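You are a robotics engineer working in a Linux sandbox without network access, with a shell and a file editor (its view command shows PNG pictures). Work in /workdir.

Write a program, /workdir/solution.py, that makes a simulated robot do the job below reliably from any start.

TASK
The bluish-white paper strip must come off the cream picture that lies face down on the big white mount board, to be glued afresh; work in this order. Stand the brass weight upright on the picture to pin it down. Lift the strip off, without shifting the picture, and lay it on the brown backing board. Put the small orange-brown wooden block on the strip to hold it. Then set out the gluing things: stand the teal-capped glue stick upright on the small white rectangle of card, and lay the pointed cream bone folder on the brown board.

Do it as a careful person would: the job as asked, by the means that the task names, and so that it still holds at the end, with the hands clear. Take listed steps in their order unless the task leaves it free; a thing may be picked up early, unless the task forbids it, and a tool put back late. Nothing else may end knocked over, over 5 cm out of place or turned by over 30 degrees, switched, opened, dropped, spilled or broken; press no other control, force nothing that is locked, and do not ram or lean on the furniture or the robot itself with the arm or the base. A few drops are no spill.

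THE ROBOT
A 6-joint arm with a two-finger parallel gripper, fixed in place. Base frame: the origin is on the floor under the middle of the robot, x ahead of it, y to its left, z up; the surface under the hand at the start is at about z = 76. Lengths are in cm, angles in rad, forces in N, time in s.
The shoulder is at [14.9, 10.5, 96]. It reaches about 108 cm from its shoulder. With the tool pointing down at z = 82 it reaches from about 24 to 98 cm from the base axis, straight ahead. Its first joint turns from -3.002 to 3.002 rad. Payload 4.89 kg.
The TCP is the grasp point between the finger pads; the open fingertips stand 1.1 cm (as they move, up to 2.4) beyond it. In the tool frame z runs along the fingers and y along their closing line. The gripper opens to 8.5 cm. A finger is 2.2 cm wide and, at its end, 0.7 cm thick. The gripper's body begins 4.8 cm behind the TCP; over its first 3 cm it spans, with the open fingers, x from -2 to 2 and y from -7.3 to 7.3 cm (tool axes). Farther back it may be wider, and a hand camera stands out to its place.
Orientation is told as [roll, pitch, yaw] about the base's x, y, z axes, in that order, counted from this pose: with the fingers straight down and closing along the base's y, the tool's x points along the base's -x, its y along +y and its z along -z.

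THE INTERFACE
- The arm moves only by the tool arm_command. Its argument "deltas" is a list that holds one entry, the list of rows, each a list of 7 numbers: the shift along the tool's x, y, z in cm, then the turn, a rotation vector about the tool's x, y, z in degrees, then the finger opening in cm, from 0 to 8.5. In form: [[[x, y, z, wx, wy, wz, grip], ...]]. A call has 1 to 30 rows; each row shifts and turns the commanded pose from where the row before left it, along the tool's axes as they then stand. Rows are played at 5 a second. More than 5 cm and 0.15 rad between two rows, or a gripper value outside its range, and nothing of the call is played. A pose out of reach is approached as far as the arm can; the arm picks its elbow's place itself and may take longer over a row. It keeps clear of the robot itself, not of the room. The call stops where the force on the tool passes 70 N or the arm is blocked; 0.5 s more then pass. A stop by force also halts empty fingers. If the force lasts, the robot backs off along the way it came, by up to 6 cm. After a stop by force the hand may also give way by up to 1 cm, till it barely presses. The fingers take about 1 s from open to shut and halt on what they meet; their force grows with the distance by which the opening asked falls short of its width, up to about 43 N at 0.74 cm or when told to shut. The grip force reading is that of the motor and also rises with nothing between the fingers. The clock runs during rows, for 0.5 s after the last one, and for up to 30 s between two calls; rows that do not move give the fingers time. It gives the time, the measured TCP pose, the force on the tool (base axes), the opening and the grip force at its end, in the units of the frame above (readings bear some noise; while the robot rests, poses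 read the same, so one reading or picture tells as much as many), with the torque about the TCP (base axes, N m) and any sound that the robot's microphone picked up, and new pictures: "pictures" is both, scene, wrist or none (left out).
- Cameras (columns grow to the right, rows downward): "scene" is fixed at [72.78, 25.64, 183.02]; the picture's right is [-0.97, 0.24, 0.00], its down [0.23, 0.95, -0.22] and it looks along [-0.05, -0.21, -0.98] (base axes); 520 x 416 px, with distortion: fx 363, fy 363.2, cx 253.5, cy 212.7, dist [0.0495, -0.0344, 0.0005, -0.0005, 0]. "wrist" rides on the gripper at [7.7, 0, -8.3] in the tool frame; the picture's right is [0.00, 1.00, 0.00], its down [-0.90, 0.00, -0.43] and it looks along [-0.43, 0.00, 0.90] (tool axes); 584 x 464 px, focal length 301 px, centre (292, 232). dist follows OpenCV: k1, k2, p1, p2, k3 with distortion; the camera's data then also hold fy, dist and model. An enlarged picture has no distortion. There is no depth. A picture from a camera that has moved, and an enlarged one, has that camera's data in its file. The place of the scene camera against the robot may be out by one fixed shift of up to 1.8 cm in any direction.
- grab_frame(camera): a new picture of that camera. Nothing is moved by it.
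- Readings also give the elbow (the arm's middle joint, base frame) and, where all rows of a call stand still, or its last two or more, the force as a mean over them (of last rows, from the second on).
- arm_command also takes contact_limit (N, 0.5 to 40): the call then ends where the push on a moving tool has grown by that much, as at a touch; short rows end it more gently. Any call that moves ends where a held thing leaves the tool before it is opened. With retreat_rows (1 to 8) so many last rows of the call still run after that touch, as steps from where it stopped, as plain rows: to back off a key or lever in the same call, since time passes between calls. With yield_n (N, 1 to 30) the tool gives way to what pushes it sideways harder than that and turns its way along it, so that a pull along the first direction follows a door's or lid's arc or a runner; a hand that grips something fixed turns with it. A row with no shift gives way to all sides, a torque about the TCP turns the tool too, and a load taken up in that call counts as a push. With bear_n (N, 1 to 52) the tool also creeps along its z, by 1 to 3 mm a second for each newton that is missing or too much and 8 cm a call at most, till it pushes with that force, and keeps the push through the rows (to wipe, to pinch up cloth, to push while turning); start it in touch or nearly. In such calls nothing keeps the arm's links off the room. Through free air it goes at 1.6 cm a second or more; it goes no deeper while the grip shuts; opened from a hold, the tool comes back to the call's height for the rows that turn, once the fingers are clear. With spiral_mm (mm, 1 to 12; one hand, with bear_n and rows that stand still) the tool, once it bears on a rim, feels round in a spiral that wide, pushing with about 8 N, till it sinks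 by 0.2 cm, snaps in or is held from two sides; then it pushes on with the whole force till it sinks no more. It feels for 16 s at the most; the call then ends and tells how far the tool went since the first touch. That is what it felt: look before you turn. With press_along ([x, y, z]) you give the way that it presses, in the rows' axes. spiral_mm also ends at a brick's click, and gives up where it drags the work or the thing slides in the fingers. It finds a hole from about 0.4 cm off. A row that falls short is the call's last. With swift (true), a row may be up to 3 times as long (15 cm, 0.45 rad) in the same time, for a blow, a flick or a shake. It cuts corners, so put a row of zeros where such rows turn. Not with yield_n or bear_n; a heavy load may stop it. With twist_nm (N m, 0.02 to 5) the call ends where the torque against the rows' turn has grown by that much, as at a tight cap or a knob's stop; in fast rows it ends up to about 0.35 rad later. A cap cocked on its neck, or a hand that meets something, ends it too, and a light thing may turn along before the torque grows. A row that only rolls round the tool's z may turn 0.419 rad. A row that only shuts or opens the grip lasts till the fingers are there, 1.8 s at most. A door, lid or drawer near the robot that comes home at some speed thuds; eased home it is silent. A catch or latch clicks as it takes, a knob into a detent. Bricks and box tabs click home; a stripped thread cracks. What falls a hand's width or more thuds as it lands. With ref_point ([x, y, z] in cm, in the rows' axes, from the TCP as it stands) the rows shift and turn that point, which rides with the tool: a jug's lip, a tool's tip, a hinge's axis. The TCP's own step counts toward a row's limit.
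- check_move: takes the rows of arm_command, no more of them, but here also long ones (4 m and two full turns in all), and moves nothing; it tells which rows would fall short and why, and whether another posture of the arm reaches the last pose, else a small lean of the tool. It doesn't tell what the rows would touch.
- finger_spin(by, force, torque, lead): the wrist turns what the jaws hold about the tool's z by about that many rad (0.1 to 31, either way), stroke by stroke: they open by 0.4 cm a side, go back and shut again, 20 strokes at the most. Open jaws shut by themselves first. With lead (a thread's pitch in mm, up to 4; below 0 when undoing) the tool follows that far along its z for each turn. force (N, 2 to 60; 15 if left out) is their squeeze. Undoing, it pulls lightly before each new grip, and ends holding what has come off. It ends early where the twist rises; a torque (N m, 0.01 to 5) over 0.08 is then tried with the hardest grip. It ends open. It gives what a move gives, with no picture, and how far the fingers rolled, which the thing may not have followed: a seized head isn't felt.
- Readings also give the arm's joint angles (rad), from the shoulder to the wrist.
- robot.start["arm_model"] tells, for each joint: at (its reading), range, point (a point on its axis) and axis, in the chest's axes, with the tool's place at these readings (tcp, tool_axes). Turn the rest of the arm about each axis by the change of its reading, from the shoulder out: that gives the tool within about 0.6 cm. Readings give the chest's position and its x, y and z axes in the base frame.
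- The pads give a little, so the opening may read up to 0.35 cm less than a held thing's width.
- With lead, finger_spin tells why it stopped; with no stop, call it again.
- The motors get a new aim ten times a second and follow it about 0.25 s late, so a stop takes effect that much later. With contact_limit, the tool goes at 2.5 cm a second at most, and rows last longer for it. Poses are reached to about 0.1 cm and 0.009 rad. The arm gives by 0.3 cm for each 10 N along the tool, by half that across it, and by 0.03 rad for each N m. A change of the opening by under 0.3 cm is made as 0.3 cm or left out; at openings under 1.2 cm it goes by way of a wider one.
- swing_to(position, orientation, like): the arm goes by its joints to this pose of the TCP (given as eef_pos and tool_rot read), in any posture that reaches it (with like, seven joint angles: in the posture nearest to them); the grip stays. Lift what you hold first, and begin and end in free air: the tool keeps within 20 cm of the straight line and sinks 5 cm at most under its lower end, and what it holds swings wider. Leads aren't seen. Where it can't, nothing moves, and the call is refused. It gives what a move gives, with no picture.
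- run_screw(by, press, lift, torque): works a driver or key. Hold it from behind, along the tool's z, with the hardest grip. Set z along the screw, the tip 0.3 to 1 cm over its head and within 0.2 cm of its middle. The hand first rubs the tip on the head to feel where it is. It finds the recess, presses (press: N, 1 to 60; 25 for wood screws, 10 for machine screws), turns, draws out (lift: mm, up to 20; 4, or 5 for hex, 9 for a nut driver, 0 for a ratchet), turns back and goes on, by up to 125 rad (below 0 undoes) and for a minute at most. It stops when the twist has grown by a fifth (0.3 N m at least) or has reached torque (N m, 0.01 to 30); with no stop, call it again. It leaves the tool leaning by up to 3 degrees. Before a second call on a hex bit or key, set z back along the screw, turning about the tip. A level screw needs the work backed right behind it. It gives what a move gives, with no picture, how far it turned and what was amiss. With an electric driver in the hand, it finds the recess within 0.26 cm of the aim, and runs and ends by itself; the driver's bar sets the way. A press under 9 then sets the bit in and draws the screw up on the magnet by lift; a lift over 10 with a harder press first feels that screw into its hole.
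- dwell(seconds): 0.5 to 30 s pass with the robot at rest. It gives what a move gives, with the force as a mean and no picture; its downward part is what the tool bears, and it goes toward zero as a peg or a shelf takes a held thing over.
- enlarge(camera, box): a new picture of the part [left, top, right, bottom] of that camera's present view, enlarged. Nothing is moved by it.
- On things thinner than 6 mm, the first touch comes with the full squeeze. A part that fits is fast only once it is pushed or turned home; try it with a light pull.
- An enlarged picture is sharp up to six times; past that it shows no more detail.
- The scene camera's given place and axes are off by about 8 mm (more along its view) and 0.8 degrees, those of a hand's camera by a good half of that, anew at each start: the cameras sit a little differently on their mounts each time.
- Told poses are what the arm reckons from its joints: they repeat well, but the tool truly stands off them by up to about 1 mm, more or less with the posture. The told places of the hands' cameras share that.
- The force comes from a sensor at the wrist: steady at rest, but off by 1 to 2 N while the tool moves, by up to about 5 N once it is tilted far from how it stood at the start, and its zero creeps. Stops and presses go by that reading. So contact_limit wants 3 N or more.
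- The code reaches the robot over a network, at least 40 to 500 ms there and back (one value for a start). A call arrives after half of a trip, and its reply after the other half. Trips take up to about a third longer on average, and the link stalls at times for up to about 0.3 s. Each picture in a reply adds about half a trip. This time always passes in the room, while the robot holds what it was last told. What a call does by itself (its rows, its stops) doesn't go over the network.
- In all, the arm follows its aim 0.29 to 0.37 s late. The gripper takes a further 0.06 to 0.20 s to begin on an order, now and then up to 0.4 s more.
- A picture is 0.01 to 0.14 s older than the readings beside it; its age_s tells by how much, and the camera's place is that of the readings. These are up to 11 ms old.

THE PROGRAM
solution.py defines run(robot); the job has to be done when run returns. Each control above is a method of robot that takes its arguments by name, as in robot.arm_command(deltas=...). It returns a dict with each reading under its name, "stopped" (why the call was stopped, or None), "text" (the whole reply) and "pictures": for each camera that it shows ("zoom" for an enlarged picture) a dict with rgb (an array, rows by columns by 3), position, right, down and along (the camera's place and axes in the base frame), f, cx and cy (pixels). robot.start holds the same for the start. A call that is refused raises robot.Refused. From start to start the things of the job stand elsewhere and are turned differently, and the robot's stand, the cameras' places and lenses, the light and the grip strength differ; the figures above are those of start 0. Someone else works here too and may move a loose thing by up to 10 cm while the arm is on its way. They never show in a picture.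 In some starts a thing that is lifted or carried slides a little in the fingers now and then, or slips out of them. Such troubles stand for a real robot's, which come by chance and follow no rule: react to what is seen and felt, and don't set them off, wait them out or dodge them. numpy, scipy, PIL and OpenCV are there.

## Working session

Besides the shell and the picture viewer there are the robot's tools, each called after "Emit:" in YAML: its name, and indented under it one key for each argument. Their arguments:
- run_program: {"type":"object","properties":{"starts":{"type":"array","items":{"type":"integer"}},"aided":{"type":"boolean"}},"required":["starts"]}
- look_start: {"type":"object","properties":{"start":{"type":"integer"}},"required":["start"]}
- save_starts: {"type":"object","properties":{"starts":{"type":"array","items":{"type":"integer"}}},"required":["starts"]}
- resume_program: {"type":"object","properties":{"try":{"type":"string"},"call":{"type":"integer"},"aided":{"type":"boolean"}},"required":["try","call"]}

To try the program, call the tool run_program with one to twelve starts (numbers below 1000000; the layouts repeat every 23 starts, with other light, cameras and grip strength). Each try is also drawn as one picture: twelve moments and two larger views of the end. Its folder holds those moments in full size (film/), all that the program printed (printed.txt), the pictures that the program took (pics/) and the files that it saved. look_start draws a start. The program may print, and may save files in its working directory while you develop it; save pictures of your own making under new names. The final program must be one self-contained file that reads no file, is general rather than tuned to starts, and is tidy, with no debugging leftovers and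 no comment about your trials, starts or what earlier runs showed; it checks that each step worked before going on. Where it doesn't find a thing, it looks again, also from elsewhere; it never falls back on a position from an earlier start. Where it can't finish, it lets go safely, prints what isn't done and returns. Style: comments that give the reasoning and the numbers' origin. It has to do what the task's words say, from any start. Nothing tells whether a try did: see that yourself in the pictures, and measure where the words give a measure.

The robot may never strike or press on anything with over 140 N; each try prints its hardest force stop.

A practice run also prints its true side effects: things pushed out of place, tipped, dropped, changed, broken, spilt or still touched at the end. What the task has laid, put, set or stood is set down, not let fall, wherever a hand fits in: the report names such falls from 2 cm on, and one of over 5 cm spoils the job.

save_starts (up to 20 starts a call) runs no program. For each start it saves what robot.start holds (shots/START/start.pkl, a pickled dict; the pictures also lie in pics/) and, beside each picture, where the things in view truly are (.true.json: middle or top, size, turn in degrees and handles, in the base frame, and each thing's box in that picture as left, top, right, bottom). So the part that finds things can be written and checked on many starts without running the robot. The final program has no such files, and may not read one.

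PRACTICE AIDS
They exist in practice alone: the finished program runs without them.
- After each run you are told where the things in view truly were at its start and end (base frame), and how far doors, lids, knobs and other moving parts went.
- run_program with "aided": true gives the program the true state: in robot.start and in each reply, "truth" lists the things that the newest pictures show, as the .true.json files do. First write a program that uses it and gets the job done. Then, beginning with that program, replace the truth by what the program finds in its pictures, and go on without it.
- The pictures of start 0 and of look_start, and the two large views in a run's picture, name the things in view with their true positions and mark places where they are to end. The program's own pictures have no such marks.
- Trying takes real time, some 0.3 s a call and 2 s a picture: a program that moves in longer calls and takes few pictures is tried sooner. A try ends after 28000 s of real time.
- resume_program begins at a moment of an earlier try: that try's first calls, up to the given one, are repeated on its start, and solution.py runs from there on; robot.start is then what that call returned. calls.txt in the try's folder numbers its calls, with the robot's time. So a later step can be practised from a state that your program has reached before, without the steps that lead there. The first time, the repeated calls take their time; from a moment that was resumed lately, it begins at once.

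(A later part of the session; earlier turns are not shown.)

```bash
cd /workdir && cat build.sh && wc -l dev/*.py && cat dev/p1_vision.py
```

```text
#!/bin/sh
cd /workdir; cat dev/p1_vision.py dev/p2_arm.py dev/p3_job.py > dev/sol.py
if [ "$1" = final ]; then cp dev/sol.py solution.py; else cat dev/sol.py dev/hook.py > solution.py; fi
python3 -c "import ast;ast.parse(open('solution.py').read())"
    39 dev/base.py
    12 dev/e1.py
    12 dev/e10.py
    19 dev/e11.py
    22 dev/e2.py
    11 dev/e3.py
    15 dev/e4.py
    25 dev/e5.py
    16 dev/e6.py
    16 dev/e7.py
     2 dev/e8.py
    11 dev/e9.py
    81 dev/hook.py
   497 dev/p1_vision.py
   189 dev/p2_arm.py
   594 dev/p3_job.py
  1280 dev/sol.py
  2841 total
"""Take the paper strip off the picture and set out the gluing things.

The fixed camera tells roughly where things are; the hand camera, calibrated on the
mount board, measures each thing just before it is gripped and checks it once it is
set down. Things are carried low, so that one which slips hardly falls, and are set
down by touch. Lengths are in cm, angles in rad, forces in N.
"""
from dataclasses import dataclass, replace
from functools import cached_property
from itertools import product

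import cv2
import numpy as np
from scipy.optimize import least_squares
from scipy.spatial.transform import Rotation

TABLE = 76.0  # height of the table top, from the task's description

# Length, width and height of the things, as measured. "mount" is the white mount
# board, "board" the brown backing board, "card" the small white rectangle.
SIZE = {
    "mount": (36.5, 23.4, 0.1),
    "board": (36.5, 23.4, 0.3),
    "card": (17.0, 8.0, 0.1),
    "strip": (29.7, 4.7, 0.2),
    "weight": (5.0, 5.0, 4.4),
    "block": (7.5, 2.0, 1.4),
    "glue": (2.5, 2.5, 9.7),
    "folder": (15.1, 2.2, 0.6),
}
FLAT = ("mount", "board", "card", "strip")
DISC_HEIGHT = 2.0  # the weight is a disc this high with a knob on it
CAP_LENGTH = 3.6  # the teal part of the glue stick
CLUTTER = 3.4  # height taken for all that has no name here; that of the picture frame
# A thing in plain view scores 0.8 to 1 in agreement(); look-alikes stay under these.
LEAST_SCORE = {"mount": 0.55, "board": 0.55, "card": 0.62, "strip": 0.5,
               "weight": 0.5, "block": 0.55, "folder": 0.65}


# ---------------------------------------------------------------- geometry

def unit(angle):
    return np.array([np.cos(angle), np.sin(angle)])


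def wrap(angle, period=2 * np.pi):
    return (angle + period / 2) % period - period / 2


def ramp(value, zero_at, one_at):
    """A soft threshold, rising or falling from 0 to 1 between the two values."""
    return np.clip((value - zero_at) / (one_at - zero_at), 0.0, 1.0)


def at_height(xy, z):
    return np.concatenate([xy, np.full(xy.shape[:-1] + (1,), z)], axis=-1)


def grid(centre, radius, step):
    """A square of table points; x runs along the rows' index, y along the columns'."""
    ticks = np.arange(-round(radius / step), round(radius / step) + 1) * step
    return centre + np.stack(np.meshgrid(ticks, ticks, indexing="ij"), axis=-1)


@dataclass
class Thing:
    """A thing on the table: a box with its length along `angle`."""
    name: str
    xy: np.ndarray
    angle: float
    length: float
    width: float
    height: float

    @classmethod
    def at(cls, name, xy, angle=0.0):
        return cls(name, np.array(xy, float), angle, *SIZE[name])

    @property
    def axes(self):
        return np.array([unit(self.angle), unit(self.angle + np.pi / 2)])

    @property
    def half(self):
        return np.array([self.length, self.width]) / 2

    @property
    def is_round(self):
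        return self.length == self.width

    def world(self, local):
        return self.xy + np.asarray(local) @ self.axes

    def local(self, xy):
        return (np.asarray(xy) - self.xy) @ self.axes.T

    def depth(self, xy):
        """How far points lie inside the footprint; below 0 they are outside."""
        local = np.abs(self.local(xy))
        if self.is_round:
            return self.width / 2 - np.linalg.norm(local, axis=-1)
        return (self.half - local).min(axis=-1)

    def outline(self, grow=0.0):
        """Points round the footprint, at most about 1 cm apart."""
        a, b = self.half + grow
        if self.is_round:
            return self.xy + a * unit(np.linspace(0, 2 * np.pi, 16, endpoint=False)).T
        ends = np.array([(a, b), (-a, b), (-a, -b), (a, -b), (a, b)])
        return self.world(np.vstack([np.linspace(p, q, int(np.abs(q - p).max()) + 2)
                                     for p, q in zip(ends, ends[1:])]))

    def solid(self, grow=0.0):
        """Points whose hull is the space that the thing takes up."""
        outline = self.outline(grow)
        return np.vstack([at_height(outline, TABLE), at_height(outline, TABLE + self.height + grow)])

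    def lies_like(self, other):
        """Whether two sightings differ by no more than errors of measuring."""
        return (self.height == other.height and np.linalg.norm(self.xy - other.xy) < 1.5
                and (self.is_round or abs(wrap(self.angle - other.angle, np.pi)) < 0.2))


# ---------------------------------------------------------------- pictures

class View:
    """A picture, its camera, and how much each pixel looks like each material."""

    def __init__(self, picture, fix, blockers=(), table_colour=None):
        """`fix` corrects the camera's told pose. `blockers` are sets of points whose
        hulls (the hand, a held thing) hide the table. `table_colour`, from a wide view
        of the same camera, helps out where little of the table shows."""
        self.picture = picture
        self.matrix = np.array([[picture["f"], 0, picture["cx"]],
                                [0, picture.get("fy", picture["f"]), picture["cy"]], [0, 0, 1.0]])
        self.dist = np.array(picture.get("dist", np.zeros(5)), float)
        self.correct(fix)
        self.hidden = self.covered(blockers, margin=14)  # px; about the camera's mounting error
        self._classify(table_colour)

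    def correct(self, fix):
        """Shift (first three numbers) and turn the told camera along its own axes."""
        told = np.column_stack([self.picture[k] for k in ("right", "down", "along")])
        self.position = np.array(self.picture["position"]) + told @ fix[:3]
        self.axes = told @ Rotation.from_rotvec(fix[3:]).as_matrix()

    def pixels(self, points):
        """Where points appear; those beside or behind the camera land far outside."""
        seen = (points - self.position) @ self.axes
        x, y = (np.clip(seen[..., i] / np.maximum(seen[..., 2], 0.5), -8, 8) for i in (0, 1))
        k1, k2, p1, p2, k3 = self.dist
        r = np.minimum(x * x + y * y, 1.2)  # the lens model only holds within the picture
        gain = 1 + r * (k1 + r * (k2 + r * k3))
        x, y = (x * gain + 2 * p1 * x * y + p2 * (r + 2 * x * x),
                y * gain + 2 * p2 * x * y + p1 * (r + 2 * y * y))
        return np.stack([x, y], axis=-1) * np.diag(self.matrix)[:2] + self.matrix[:2, 2]

    def ground(self, pixels, z):
        """Where the rays through these pixels meet the level plane at height z."""
        flat = cv2.undistortPoints(np.reshape(pixels, (-1, 1, 2)).astype(float), self.matrix, self.dist)
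        rays = at_height(flat[:, 0], 1.0) @ self.axes.T
        return self.position[:2] + rays[:, :2] * (z - self.position[2]) / rays[:, 2:]

    def covered(self, hulls, margin):
        """Mask of the pixels covered by the hulls of these sets of points."""
        mask = np.zeros(self.picture["rgb"].shape[:2], np.uint8)
        for points in hulls:
            hull = cv2.convexHull(np.round(self.pixels(points)).astype(np.int32))
            cv2.fillConvexPoly(mask, hull, 1)
        return cv2.dilate(mask, np.ones((2 * margin + 1,) * 2, np.uint8)) > 0

    def sample(self, field, xy, z):
        """A field's values over a 2-D array of table points; NaN where they aren't seen."""
        uv = self.pixels(at_height(xy, z)).astype(np.float32)
        field = np.where(self.hidden, np.nan, field).astype(np.float32)
        return cv2.remap(field, uv, None, cv2.INTER_LINEAR, borderValue=float("nan"))

    def tint(self, channel):
        """The logarithm of red (0) or blue (2) over green, which shadows leave alone."""
        return cv2.GaussianBlur(np.log(self.rgb[..., channel] / self.rgb[..., 1]), (0, 0), 1.1)

    def _classify(self, colour):
        """Exposure and colour cast vary, so the dark grey table is the reference for both.
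        Against it paper is 3 to 4 times as bright, and the hues (degrees) are: wooden
        floor 25, block 30, brown board 35, brass 40 to 55, pencil 150, teal cap 185."""
        raw = cv2.GaussianBlur(self.picture["rgb"].astype(np.float32), (0, 0), 0.8) + 1
        bright = raw.mean(axis=2)
        raw_sat = np.ptp(raw, axis=2) / raw.max(axis=2)
        grey = ~self.hidden & (raw_sat < 0.35)
        prior = np.empty((0, 3)) if colour is None else np.tile(colour, (bright.size // 25, 1))
        usual = np.percentile(bright[grey], 8) if colour is None else colour.mean()
        for _ in range(3):  # climb from the table's darkest parts to its median
            table = np.vstack([raw[grey & (bright < 1.7 * usual)], prior])
            usual = np.median(table.mean(axis=1))
        cast = np.median(table / table.mean(axis=1, keepdims=True), axis=0)
        self.table_colour = usual * cast
        self.rgb = (raw / cast).astype(np.float32)
        hue, sat, value = cv2.split(cv2.cvtColor(self.rgb, cv2.COLOR_RGB2HSV))
        level = np.full_like(bright, usual)
        for _ in range(4):  # follow the table into pools of light, but not over an edge
            table = (grey & (sat < 0.2) & (bright < np.minimum(1.45 * level, 190))).astype(np.float32)
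            total, weight = (cv2.blur(cv2.blur(m, (41, 41)), (41, 41)) for m in (table * bright, table))
            level = (total + 0.02 * usual) / (weight + 0.02)

        paper = np.minimum(3.4 * level, 255.0)  # in a bright picture paper is clipped at 255
        light = ramp(bright, level + 0.25 * (paper - level), level + 0.65 * (paper - level))
        vivid = ramp(sat, 0.24, 0.36) * ramp(value, 0.7 * level, 1.1 * level)
        self.hue = hue
        self.white = light * ramp(np.minimum(sat, raw_sat), 0.32, 0.22)  # clipped paper has no cast
        self.table = (1 - light) * (1 - vivid)
        self.warm = vivid * ramp(hue, 12, 18) * ramp(hue, 75, 65)
        self.brown = self.warm * ramp(hue, 29, 32) * ramp(hue, 43, 39) * ramp(sat, 0.33, 0.41)
        self.orange = self.warm * ramp(hue, 42, 37) * ramp(sat, 0.36, 0.44)
        self.brass = self.warm * ramp(hue, 33, 37)
        self.teal = vivid * ramp(hue, 165, 172) * ramp(hue, 198, 193)


def stencil(thing, xy):
    """Which of these points lie on the thing, and which in a narrow ring round it."""
    depth = thing.depth(xy)
    return depth > 0, (depth < -0.15) & (depth > -0.15 - np.clip(thing.width / 4, 0.9, 1.6))


def spacing(thing):
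    """A grid step that resolves the thing, and a radius that holds it and its ring."""
    return float(np.clip(thing.width / 12, 0.3, 0.8)), np.linalg.norm(thing.half) + 1.8


def agreement(view, thing, fields, z):
    """How well the first of `fields` fills the thing's footprint and the second rings it:
    the score over the seen parts (-1 to 1), and the share that is seen."""
    step, extent = spacing(thing)
    points = grid(thing.xy, extent, step)
    values = [view.sample(field, points, z)[part] for field, part in zip(fields, stencil(thing, points))]
    share = min(np.isfinite(v).mean() for v in values)
    return (sum(np.nanmean(v) for v in values) - 1 if share else -1.0), share


def match(view, like, fields, z, radius):
    """The pose within `radius` of `like` that agrees best with the two fields.
    Unseen parts count as neutral."""
    step, extent = spacing(like)
    points = grid(like.xy, radius + extent, step)
    votes = [np.nan_to_num(2 * view.sample(field, points, z) - 1) for field in fields]
    distance = np.linalg.norm(points - like.xy, axis=-1)
    bias = np.where(distance <= radius, -0.03 * distance / radius, -9.0)  # breaks ties
    best, best_total = None, -np.inf
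    # Between two angles tried, the thing's ends move by about two cells.
    turns = 1 if like.is_round else int(np.pi * like.length / (4 * step))
    for angle in like.angle + wrap(np.arange(turns) * np.pi / turns, np.pi):
        kernels = stencil(replace(like, angle=angle), grid(like.xy, extent, step))
        total = bias + sum(cv2.filter2D(v, -1, (k / k.sum()).astype(np.float32))
                           for v, k in zip(votes, kernels))
        cell = np.unravel_index(np.argmax(total), total.shape)
        if total[cell] > best_total:
            best, best_total = replace(like, xy=points[cell], angle=angle), total[cell]
    return best


def edge_points(view, thing, field, z, reach):
    """Where `field` falls off within `reach` of the thing's outline.
    Returns the points and, for each, the outward normal in the thing's own axes."""
    if thing.is_round:
        normals = unit(np.linspace(0, 2 * np.pi, 48, endpoint=False)).T
        feet = normals * thing.width / 2
    else:
        feet, normals = [], []
        for normal in np.array([(1.0, 0), (-1, 0), (0, 1), (0, -1)]):
            side = np.abs(normal[::-1]) * thing.half
            for share in np.linspace(-0.85, 0.85, int(np.clip(3 * side.max(), 5, 30))):
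                feet.append(normal * thing.half + share * side)
                normals.append(normal)
        feet, normals = np.array(feet), np.array(normals)
    offsets = np.linspace(-reach, reach, 41)
    profiles = view.sample(field, thing.world(feet[:, None] + offsets[:, None] * normals[:, None]), z)
    # Across a clean step from 1 to 0, the profile's mean tells where the step is.
    clean = (np.isfinite(profiles).all(axis=1) & (profiles[:, :4].mean(axis=1) > 0.7)
             & (profiles[:, -4:].mean(axis=1) < 0.3))
    shifts = (2 * profiles[clean].mean(axis=1) - 1) * reach
    return thing.world(feet[clean] + shifts[:, None] * normals[clean]), normals[clean]


def edge_errors(thing, points, normals, grow):
    """How far edge points lie outside the outline, grown by `grow` along each own axis."""
    half = thing.half + grow
    expected = half.mean() if thing.is_round else np.abs(normals) @ half
    return (thing.local(points) * normals).sum(axis=1) - expected


def refine(view, thing, field, z):
    """Fit a matched thing to its edges. Its size may give a little, since side faces
    and blur widen its image."""
    for reach in (min(1.5, 0.4 * thing.width), min(0.8, 0.3 * thing.width)):
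        points, normals = edge_points(view, thing, field, z, reach)
        if len(points) < 8:
            break

        def moved(q, start=thing):
            return replace(start, xy=start.xy + q[:2], angle=start.angle + q[2] * (not start.is_round))

        def errors(q):
            return np.r_[edge_errors(moved(q), points, normals, q[3:]), 0.03 * q[:3], 0.3 * q[3:]]

        thing = moved(least_squares(errors, np.zeros(5), loss="soft_l1", f_scale=0.05).x)
    return thing


def calibrate(views, mounts, shift_error, turn_error, known=None):
    """The correction to a camera's told pose under which its views of the mount board
    agree with each other and with the board's size (and its `known` pose, if given).
    `mounts` is the board as found in each view. Returns the correction and the board."""
    z = TABLE + SIZE["mount"][2]
    first = known or mounts[0]
    edges = []
    for view, mount in zip(views, mounts):
        mount = replace(mount, angle=first.angle + wrap(mount.angle - first.angle, np.pi))
        points, normals = edge_points(view, mount, view.white, z, 0.8)
        edges.append((view.pixels(at_height(points, z)), normals))
    spread = np.r_[[shift_error] * 3, [turn_error] * 3, [1e-3 if known else 10.0] * 3, 0.05, 0.05]

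    def board(q):
        return replace(first, xy=first.xy + q[6:8], angle=first.angle + q[8])

    def errors(q):
        parts = [q / spread]
        for view, (pixels, normals) in zip(views, edges):
            view.correct(q[:6])
            parts.append(edge_errors(board(q), view.ground(pixels, z), normals, q[9:]) / 0.1)
        return np.concatenate(parts)

    q = least_squares(errors, np.zeros(11), x_scale=np.minimum(spread, 1), loss="soft_l1").x
    errors(q)  # leaves the views corrected
    return q[:6], board(q)


def strip_field(view, mount):
    """The strip is bluer than the mount board and the picture: blue over green is 4 to
    8 % higher. Off the mount board it is simply white."""
    on_mount = view.covered([mount.solid(0.5)], 0)
    paper = on_mount & ~view.hidden & (view.white > 0.9)
    if paper.sum() < 500:
        return view.white * ~on_mount
    blue = view.tint(2)
    # The strip covers a sixth of the mount board, and more of it in a close view.
    usual, bluest = np.percentile(blue[paper], [40, 95])
    contrast = max(bluest - usual, 0.03)
    return view.white * np.where(on_mount, ramp(blue, usual + 0.4 * contrast, usual + 0.8 * contrast), 1)


def against(view, field, grounds, ground_field, tint, difference):
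    """`field`, but over the look-alike `grounds` only where `tint` stands out from
    theirs by about `difference`."""
    over = view.covered([ground.solid(0.4) for ground in grounds], 1)
    sample = over & ~view.hidden & (ground_field > 0.9)
    if sample.sum() < 200:
        return field
    return field * np.where(over, ramp(tint - np.median(tint[sample]), 0.35 * difference, 0.75 * difference), 1)


def look_of(view, thing, known):
    """The fields expected on and round a thing, and the height at which its outline
    shows. `known` holds the things found before, which tell look-alikes apart."""
    board = [known[name] for name in ("board",) if name in known]
    papers = [known[name] for name in ("mount", "card", "strip") if name in known]
    if thing.name == "strip":
        inside = strip_field(view, known["mount"])
    elif thing.name == "block":  # 10 % redder than the brown board
        inside = against(view, view.orange, board, view.warm, view.tint(0), 0.1)
    elif thing.name == "weight":  # 7 degrees yellower than it
        inside = against(view, view.brass, board, view.warm, view.hue, 7.0)
    elif thing.name == "folder":  # 9 % less blue than paper
        inside = against(view, view.white, papers, view.white, view.tint(2), -0.09)
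    else:
        inside = view.brown if thing.name == "board" else view.white
    # A ring of table rules out the mat in the picture frame and paper on the floor.
    outside = view.table if thing.name in ("mount", "card") else 1 - inside
    return (inside, outside), TABLE + (thing.height if thing.name in FLAT else min(thing.height, 3.2) / 2)


def lying_glue(view, pixels, last_xy):
    """The glue stick lying on its side, from its cap's pixels; `angle` points to the cap."""
    width, _, length = SIZE["glue"]
    z = TABLE + width / 2
    cap = view.ground(pixels, z)
    middle = cap.mean(axis=0)
    axis = np.linalg.svd(cap - middle, full_matrices=False)[2][0]

    def stick(angle):
        return Thing("glue", middle - (length - CAP_LENGTH) / 2 * unit(angle), angle, length, width, width)

    def merit(angle):
        """The body is white with table beside it. Where paper lies all round, the cap's
        own shape and the place from which the stick fell have to decide."""
        score, _ = agreement(view, stick(angle), (np.maximum(view.white, view.teal), 1 - view.white), z)
        away = np.sign(unit(angle) @ (middle - last_xy))
        return score + 0.3 * abs(unit(angle) @ axis) + 0.04 * away

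    return stick(max(np.radians(np.arange(0, 360, 3)), key=merit))


def find_glue(view, like, radius):
    """The glue stick, by its teal cap. The cap's top is always well lit, so a standing
    stick is placed by that top's far edge. A cap that looks too narrow for that height
    is farther away: the stick lies. Only a close camera can tell this."""
    count, labels = cv2.connectedComponents(((view.teal > 0.5) & ~view.hidden).astype(np.uint8))
    rim = cv2.dilate(np.pad(view.hidden[1:-1, 1:-1], 1, constant_values=True).astype(np.uint8), None) > 0
    areas = np.bincount(labels.ravel())
    for label in sorted(range(1, count), key=lambda k: -areas[k]):
        if areas[label] < 12 or rim[labels == label].any():
            continue
        pixels = np.argwhere(labels == label)[:, ::-1]
        cap = view.ground(pixels, TABLE + SIZE["glue"][2])
        sides = cv2.minAreaRect(cap.astype(np.float32))[1]
        if not (0.9 < min(sides) < 3.4 and max(sides) < 9):
            continue
        if min(sides) < 2.0 and view.position[2] < TABLE + 40:
            glue = lying_glue(view, pixels, like.xy)
        else:
            x, y = cap.mean(axis=0) - view.position[:2]
            ray = Thing.at("glue", view.position[:2], np.arctan2(y, x))
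            along, across = ray.local(cap).T
            # The top's edge is rounded, so it shows 1.15 cm from the axis.
            glue = Thing.at("glue", ray.world((along.max() - 1.15, (across.min() + across.max()) / 2)))
        if np.linalg.norm(glue.xy - like.xy) < radius:
            return glue
    return None


def find(view, like, known, radius):
    """The thing within `radius` of the pose `like`, or None."""
    if like.name == "glue":
        return find_glue(view, like, radius)
    fields, z = look_of(view, like, known)
    thing = match(view, like, fields, z, radius)
    (score, share), (old_score, old_share) = (agreement(view, t, fields, z) for t in (thing, like))
    # A glimpse can confirm a pose, but it takes about half of a thing to find a new one.
    if old_share > 0.2 and old_score > max(score - 0.03, 0.75):
        thing = like
    elif share < 0.45 or score < LEAST_SCORE[like.name]:
        return None
    return refine(view, thing, fields[0], z)


def is_gone(view, thing, known):
    """Whether a close view, much of it hidden by the fingers, shows that the thing is no
    longer where it was."""
    if thing.name == "glue":
        end = np.r_[thing.xy, TABLE + thing.height - 0.5] if thing.is_round else np.r_[
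            thing.world(((thing.length - CAP_LENGTH) / 2, 0)), TABLE + thing.height / 2]
        teal = view.sample(view.teal, grid(end[:2], 0.6, 0.2), end[2])
        return bool(np.isfinite(teal).any() and np.nanmean(teal) < 0.25)
    score, share = agreement(view, thing, *look_of(view, thing, known))
    return share > 0.15 and score < 0.35


class Clutter:
    """A map of whatever stands on the table besides the known things."""
    CELL = 0.4
    RADIUS = 80.0

    def __init__(self, centre):
        self.cells = grid(centre, self.RADIUS, self.CELL)
        self.taken = np.zeros(self.cells.shape[:2], np.uint8)
        self.seen = np.zeros(self.cells.shape[:2], bool)

    def note(self, view, things):
        """Slanting rays smear tall things out, so they only fill in what is still unknown."""
        explained = view.covered([thing.solid(0.8) for thing in things], 2)
        value = view.sample((1 - view.table) * ~explained, self.cells, TABLE)
        steep = np.linalg.norm(self.cells - view.position[:2], axis=-1) < 1.2 * (view.position[2] - TABLE)
        fresh = np.isfinite(value) & (steep | ~self.seen)
        self.taken[fresh] = value[fresh] > 0.6
        self.seen |= fresh

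    @property
    def blobs(self):
        """The taken cells without specks and hairlines."""
        eroded = cv2.erode(self.taken, np.ones((2, 2), np.uint8), anchor=(0, 0))
        return cv2.dilate(eroded, np.ones((2, 2), np.uint8), anchor=(1, 1))

    def rims(self):
        blobs = self.blobs
        return self.cells[blobs > cv2.erode(blobs, None)]

    def relief(self, things, margin):
        """A function that gives the height of the tallest thing within `margin` of table
        points. What has never been seen counts as taken."""
        top = CLUTTER * np.maximum(self.blobs, ~self.seen).astype(np.float32)
        for thing in things:
            top = np.maximum(top, np.float32(thing.height) * (thing.depth(self.cells) > 0))
        size = 2 * round(margin / self.CELL) + 1
        top = cv2.dilate(top, cv2.getStructuringElement(cv2.MORPH_ELLIPSE, (size, size)))

        def height(xy):
            i, j = np.clip(np.round((xy - self.cells[0, 0]) / self.CELL).astype(int), 0, len(top) - 1).T
            return top[i, j]
        return height
```

```bash
cd /workdir && cat dev/p2_arm.py && cat dev/hook.py
```

```text
# ---------------------------------------------------------------- the hand and the arm

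FULLY_OPEN = 8.5
PAD_HALF_WIDTH = 1.1


def tip_length(opening):
    """How far the fingertips stand beyond the TCP, measured by touching the table."""
    return float(np.interp(opening, [0, 2, 3, 4, 5, 6.5, 8.5], [2.4, 2.4, 2.35, 2.23, 2.09, 1.74, 1.06]))


def hand_boxes(opening):
    """The half of the hand at y > 0, as (low, high) corners in tool axes; measured in
    side views of the hand."""
    y, tip = opening / 2, tip_length(opening)
    return np.array([
        [(-1.1, y, tip - 3.8), (1.1, y + 0.7, tip)],  # pad
        [(-1.1, y + 0.7, tip - 4.3), (1.1, y + 1.4, tip - 0.6)],  # its backing
        [(-1.9, y - 0.2, tip - 6.0), (1.9, y + 3.2, tip - 3.9)],  # knuckle
        [(-2.0, 0.0, -9.6), (2.0, 6.3 + 0.12 * opening, tip - 6.0)],  # links and palm
        [(-3.8, 0.0, -20.0), (3.8, 3.8, -10.3)],  # body
        [(-5.8, 0.0, -12.4), (-2.9, 1.9, -8.5)],  # box on its side
        [(2.9, 0.0, -12.0), (10.0, 1.6, -8.2)],  # camera
    ])


def hand_points(opening):
    """Points about 1 cm apart all through the parts of the hand that come near the table."""
    boxes = np.delete(hand_boxes(opening), 4, axis=0)
    half = np.array([point for low, high in boxes for point in product(
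        *(np.linspace(a, b, int(b - a) + 2) for a, b in zip(low[:2], high[:2])), (low[2], high[2]))])
    return np.vstack([half, half * (1, -1, 1)])


@dataclass
class Pose:
    """A pose of the TCP. The fingers close across `yaw`, the camera trails behind, and
    `lean` tips the fingers forward about their closing line."""
    p: np.ndarray
    yaw: float
    lean: float = 0.0
    roll: float = 0.0

    @cached_property
    def axes(self):
        turn = Rotation.from_euler("xyz", [self.roll, -self.lean, self.yaw])
        return turn.as_matrix() @ np.diag([-1.0, 1.0, -1.0])

    def shifted(self, x=0.0, y=0.0, z=0.0):
        return replace(self, p=self.p + (x, y, z))

    def at_z(self, z):
        return self.shifted(z=z - self.p[2])

    def carried(self, start, end):
        """This pose after the thing in its fingers has gone from `start` to `end`."""
        if end.height > start.height:  # stood up by a quarter turn about the closing line
            up, back = start.local(self.p[:2])[0] + start.length / 2, self.p[2] - TABLE - start.height / 2
            return Pose(np.r_[end.world((-back, 0)), TABLE + up], end.angle, self.lean + np.pi / 2)
        return replace(self, p=np.r_[end.world(start.local(self.p[:2])), self.p[2]],
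                       yaw=self.yaw + end.angle - start.angle)

    def clearance(self, opening, points):
        """The least distance from the hand to these points."""
        local = (points - self.p) @ self.axes
        local[:, 1] = np.abs(local[:, 1])
        low, high = hand_boxes(opening).transpose(1, 0, 2)[:, :, None]
        gaps = np.maximum(np.maximum(low - local, local - high), 0)
        return float(np.sqrt((gaps ** 2).sum(axis=-1).min(initial=100.0)))


class Arm:
    """Moves by poses in the base frame, and knows what it can reach."""

    def __init__(self, robot):
        self.robot = robot
        self.reading = robot.start
        self.opening = FULLY_OPEN  # the opening last asked for
        model = robot.start["arm_model"]
        base, shoulder, _, elbow, wrist1, wrist2, flange = np.array(model["point"]) + robot.start["chest position"]
        side, link = np.array(model["axis"][1]), np.array(model["axis"][5])
        self.pivot, self.shoulder_z = base[:2], shoulder[2]
        self.side_offset = (flange - base) @ side
        self.span = sum(np.linalg.norm(np.cross(b - a, side)) for a, b in ((shoulder, elbow), (elbow, wrist1)))
        self.link_length = abs((flange - wrist2) @ link)
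        self.hand_length = (model["tcp"] - np.array(model["point"][5])) @ model["axis"][6]

    @property
    def pose(self):
        roll, pitch, yaw = self.reading["tool_rot"]
        return Pose(np.array(self.reading["eef_pos"], float), yaw, -pitch, roll)

    @property
    def width(self):
        return self.reading["width"]

    @property
    def grips(self):
        """Whether something keeps the fingers apart; two layers of paper read 0.16 cm."""
        return self.width > self.opening + (0.12 if self.opening else 0.06)

    def bearing(self, xy):
        """The direction of a point from the first joint's axis."""
        x, y = xy[:2] - self.pivot
        return np.arctan2(y, x)

    def reaches(self, pose):
        """Whether the pose leaves the elbow 1 cm of stretch and the last joint, which
        ends at 3.05 rad, a quarter of a radian."""
        along = pose.axes[:, 2]
        wrist = pose.p - self.hand_length * along
        radius = np.linalg.norm(wrist[:2] - self.pivot)
        if radius < 28:
            return False
        heading = self.bearing(wrist) - np.arcsin(self.side_offset / radius)
        back = np.cross(np.r_[unit(heading + np.pi / 2), 0], along)
        wrist = wrist + self.link_length * back / np.linalg.norm(back)
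        span = np.hypot((wrist[:2] - self.pivot) @ unit(heading), wrist[2] - self.shoulder_z)
        return span < self.span - 1.0 and abs(wrap(pose.yaw - heading)) < 2.8

    def drawn_in(self, pose):
        """The pose, drawn toward the robot as far as it takes to reach it."""
        step = -0.5 * unit(self.bearing(pose.p))
        for count in range(80):
            if self.reaches(pose.shifted(*count * step)):
                return pose.shifted(*count * step)
        return pose

    def play(self, rows, **options):
        """Play rows, 30 to a call. Returns False if the robot stopped them."""
        for first in range(0, len(rows), 30):
            deltas = [[[float(value) for value in row] for row in rows[first:first + 30]]]
            self.reading = self.robot.arm_command(deltas=deltas, pictures="none", **options)
            if self.reading["stopped"]:
                return False
        return True

    def follow(self, poses, **options):
        rows, here = [], self.pose
        for there in poses:
            turn = Rotation.from_matrix(here.axes.T @ there.axes).as_rotvec(degrees=True)
            rows.append([*(there.p - here.p) @ here.axes, *turn, self.opening])
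            here = there
        return self.play(rows, **options)

    def path(self, start, goal, step):
        """Poses at most `step` cm and 0.12 rad apart. Radius and bearing change evenly,
        which keeps a long way as well within reach as its ends are; the yaw counts from
        the bearing, so the last joint never runs into its stop."""
        def polar(pose):
            bearing = self.bearing(pose.p)
            return np.array([np.linalg.norm(pose.p[:2] - self.pivot), bearing, pose.p[2],
                             wrap(pose.yaw - bearing + 0.2) - 0.2, pose.lean, pose.roll])

        first = polar(start)
        change = polar(goal) - first
        change[1] = wrap(change[1])
        way = np.linalg.norm(change[:3] * (1, first[0] + max(change[0], 0), 1))
        turn = np.linalg.norm([change[1] + change[3], change[4], change[5]])
        count = int(max(way / step, turn / 0.12)) + 1
        steps = first + np.arange(1, count + 1)[:, None] / count * change
        return [Pose(np.r_[self.pivot + radius * unit(bearing), z], bearing + yaw, lean, roll)
                for radius, bearing, z, yaw, lean, roll in steps]

    def move(self, goal, step=3.5, **options):
        return self.follow(self.path(self.pose, goal, step), **options)

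    def shift_z(self, dz, step=2.0, **options):
        """Go straight up or down."""
        count = int(np.ceil(abs(dz) / step))
        return self.follow([self.pose.shifted(z=dz * k / count) for k in range(1, count + 1)], **options)

    def touch(self, depth):
        """Sink by up to `depth` till something is felt; True if so. At 0.5 cm/s the
        arm's lag of 0.3 s adds only about 5 N to the 3 N asked for."""
        return not self.shift_z(-depth, step=0.1, contact_limit=3)

    def fingers(self, *openings, **options):
        """Stand still and go through these openings, one to a row."""
        self.opening = openings[-1]
        return self.play([[0] * 6 + [opening] for opening in openings], **options)

    def hand_hulls(self):
        """The fingers and the palm as sets of corners in the base frame."""
        pose = self.pose
        return [pose.p + np.array(list(product(*box.T))) * (1, side, 1) @ pose.axes.T
                for box in hand_boxes(self.width)[:4] for side in (1, -1)]


# ---- development only
import pickle as _pk, time as _tm
_N={'board':'brown backing board','card':'mount board offcut','weight':'brass paper weight','block':'pine offcut','glue':'glue stick','folder':'bone folder','mount':'white mount board','strip':"picture's paper strip"}
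_T={}; _LOG=open('log.txt','w'); _V=[]; _C={}; _E=[]; _S={}
def _p(*a): print(*a,file=_LOG,flush=True)
def _r(x): return np.round(np.array(x,float),2).tolist()
class _Spy:
    def __init__(s,r):
        s._r=r; s.start=r.start; s.Refused=r.Refused; s.n=0
        for t in r.start.get('truth') or []: _T[t['name']]=t
    def __getattr__(s,k):
        f=getattr(s._r,k)
        def g(**kw):
            rep=f(**kw); s.n+=1
            for t in rep.get('truth') or []:
                o=_T.get(t['name']); _T[t['name']]=t
                if o and t['name']=='watercolour picture' and np.abs(np.array(o['own_corners'])-t['own_corners']).max()>0.15: _p('      picture moved',t['own_corners'][::2]); _E.append('picmove')
                if o and 'tilt' in t and (np.abs(np.array(o['centre'])-t['centre']).max()>0.15 or o.get('tilt')!=t['tilt']):
                    _p('      T',t['name'],t['centre'],t.get('yaw'),'tilt',t['tilt'])
                    if t['name'] not in _N.values() and 'tape' not in t['name']: _E.append('moved:'+t['name'])
                if o and t['name']==_N['strip'] and np.abs(np.array(o['own_corners'])-t['own_corners']).max()>0.25: _p('      T strip',t['centre'],t['own_corners'][::2],'top',t['top_z'],t['lies_open'])
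            if k=='arm_command':
                _p('   #%d t%.0f n%d'%(s.n,rep['t'],len(kw['deltas'][0])),rep['eef_pos'],_r(rep['tool_rot']),'F',rep['ft_force'],'w',rep['width'],'gf',rep['gripper_force'],{a:b for a,b in kw.items() if a not in('deltas','pictures')} or '',(rep['stopped'] or '')[:50],rep.get('sound',''))
                if rep['stopped'] and 'changed by as much' not in rep['stopped']: _E.append('#%d %s'%(s.n,rep['stopped'][:45]))
            s.last=rep; _S['n']=s.n
            return rep
        return g
def _wrapm(name,after=None,cls=Job,quiet=False):
    f=getattr(cls,name)
    def g(self,*a,**k):
        if not quiet: _p(name,*[x if isinstance(x,str) else '' for x in a])
        t0=_tm.process_time()
        r=f(self,*a,**k)
        if after: after(self,r,a)
        return r
    setattr(cls,name,g)
def _glance(self,r,a):
    _V.append(dict(picture=self.view.picture,hidden=np.packbits(self.view.hidden),fix=self.fix['wrist'].copy(),truth=dict(_T),known={n:dict(t.__dict__) for n,t in self.known.items()},held=self.held,colour=self.table_colour,call=_S['n'],
        state=_pk.dumps({k:(v if k not in('known','ridge') else ({n:t.__dict__ for n,t in v.items()} if k=='known' else v and v.__dict__)) for k,v in self.__dict__.items() if k in('fix','table_colour','known','held','load','set_down','ridge')}),taken=np.packbits(self.clutter.taken),seenmap=np.packbits(self.clutter.seen),middle=self.middle))
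    _S['old']={n:t for n,t in self.known.items()}
def _snap(self,found,a):
    out=[]
    for n,t in sorted(self.known.items()):
        if t is _S['old'][n]: continue
        e=''
        if _N[n] in _T:
            d=np.linalg.norm(t.xy-_T[_N[n]]['centre'][:2]); e='e%.2f'%d
            if d>1.0 and len(_V)>3: _E.append('v%d %s e%.1f'%(len(_V)-1,n,d))
        out.append('%s(%.1f,%.1f)%s %s'%(n,*t.xy,'LYING' if n=='glue' and not t.is_round else '',e))
    if not found and not self.held: _E.append('v%d no %s'%(len(_V)-1,a[0]))
    _p('  view',len(_V)-1,a[0],found,'|'.join(out))
_wrapm('glance',_glance,quiet=True)
_wrapm('snap',_snap,quiet=True)
_wrapm('survey',lambda s,r,a:_p('  fix',_r(s.fix['wrist'][:3]),_r(np.degrees(s.fix['wrist'][3:])),_r(s.fix['scene'][:3])))
def _bg(s,g,a):
    if g is None: _E.append('nograsp '+a[0].name); return _p('  no grasp')
    _p('  grasp',_r(g.pose.p),'yaw %.2f lean %.2f cost %.2f'%(g.pose.yaw,g.pose.lean,g.cost),'room %.1f'%g.pose.clearance(g.opening,s.obstacles(a[0].name)))
_wrapm('best_grasp',_bg,quiet=True)
def _rt(s,poses,a):
    h=[p.p[2]+(s.body@p.axes.T)[:,2].min()-TABLE for p in poses]
    _p('  route',len(poses),'h',' '.join('%.0f'%x for x in h)); _C.setdefault('h',[]).append(round(float(max(h)),1))
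_wrapm('to',_rt,cls=Route,quiet=True)
_ig=is_gone
def is_gone(view,thing,known):
    r=_ig(view,thing,known)
    _p('  view',len(_V)-1,'gone?',thing.name,r,'' if thing.name=='glue' else _r(agreement(view,thing,*look_of(view,thing,known))))
    if r: _E.append('v%d gone %s'%(len(_V)-1,thing.name))
    return r
def _cnt(n):
    def f(s,r,a):
        k=a[0].name; _C[k]=_C.get(k,'')+(n[0].upper() if r else n[0])
    return f
for _n in ('pick','pinch','carry','lay'): _wrapm(_n,_cnt(_n))
for _n in ('let_go','abandon','stand_weight','move_strip','put_block','stand_glue','lay_folder'): _wrapm(_n)
_run=run
def run(robot):
    try: _run(_Spy(robot))
    finally:
        _pk.dump(_V,open('views.pkl','wb')); print(_C,_E)
```

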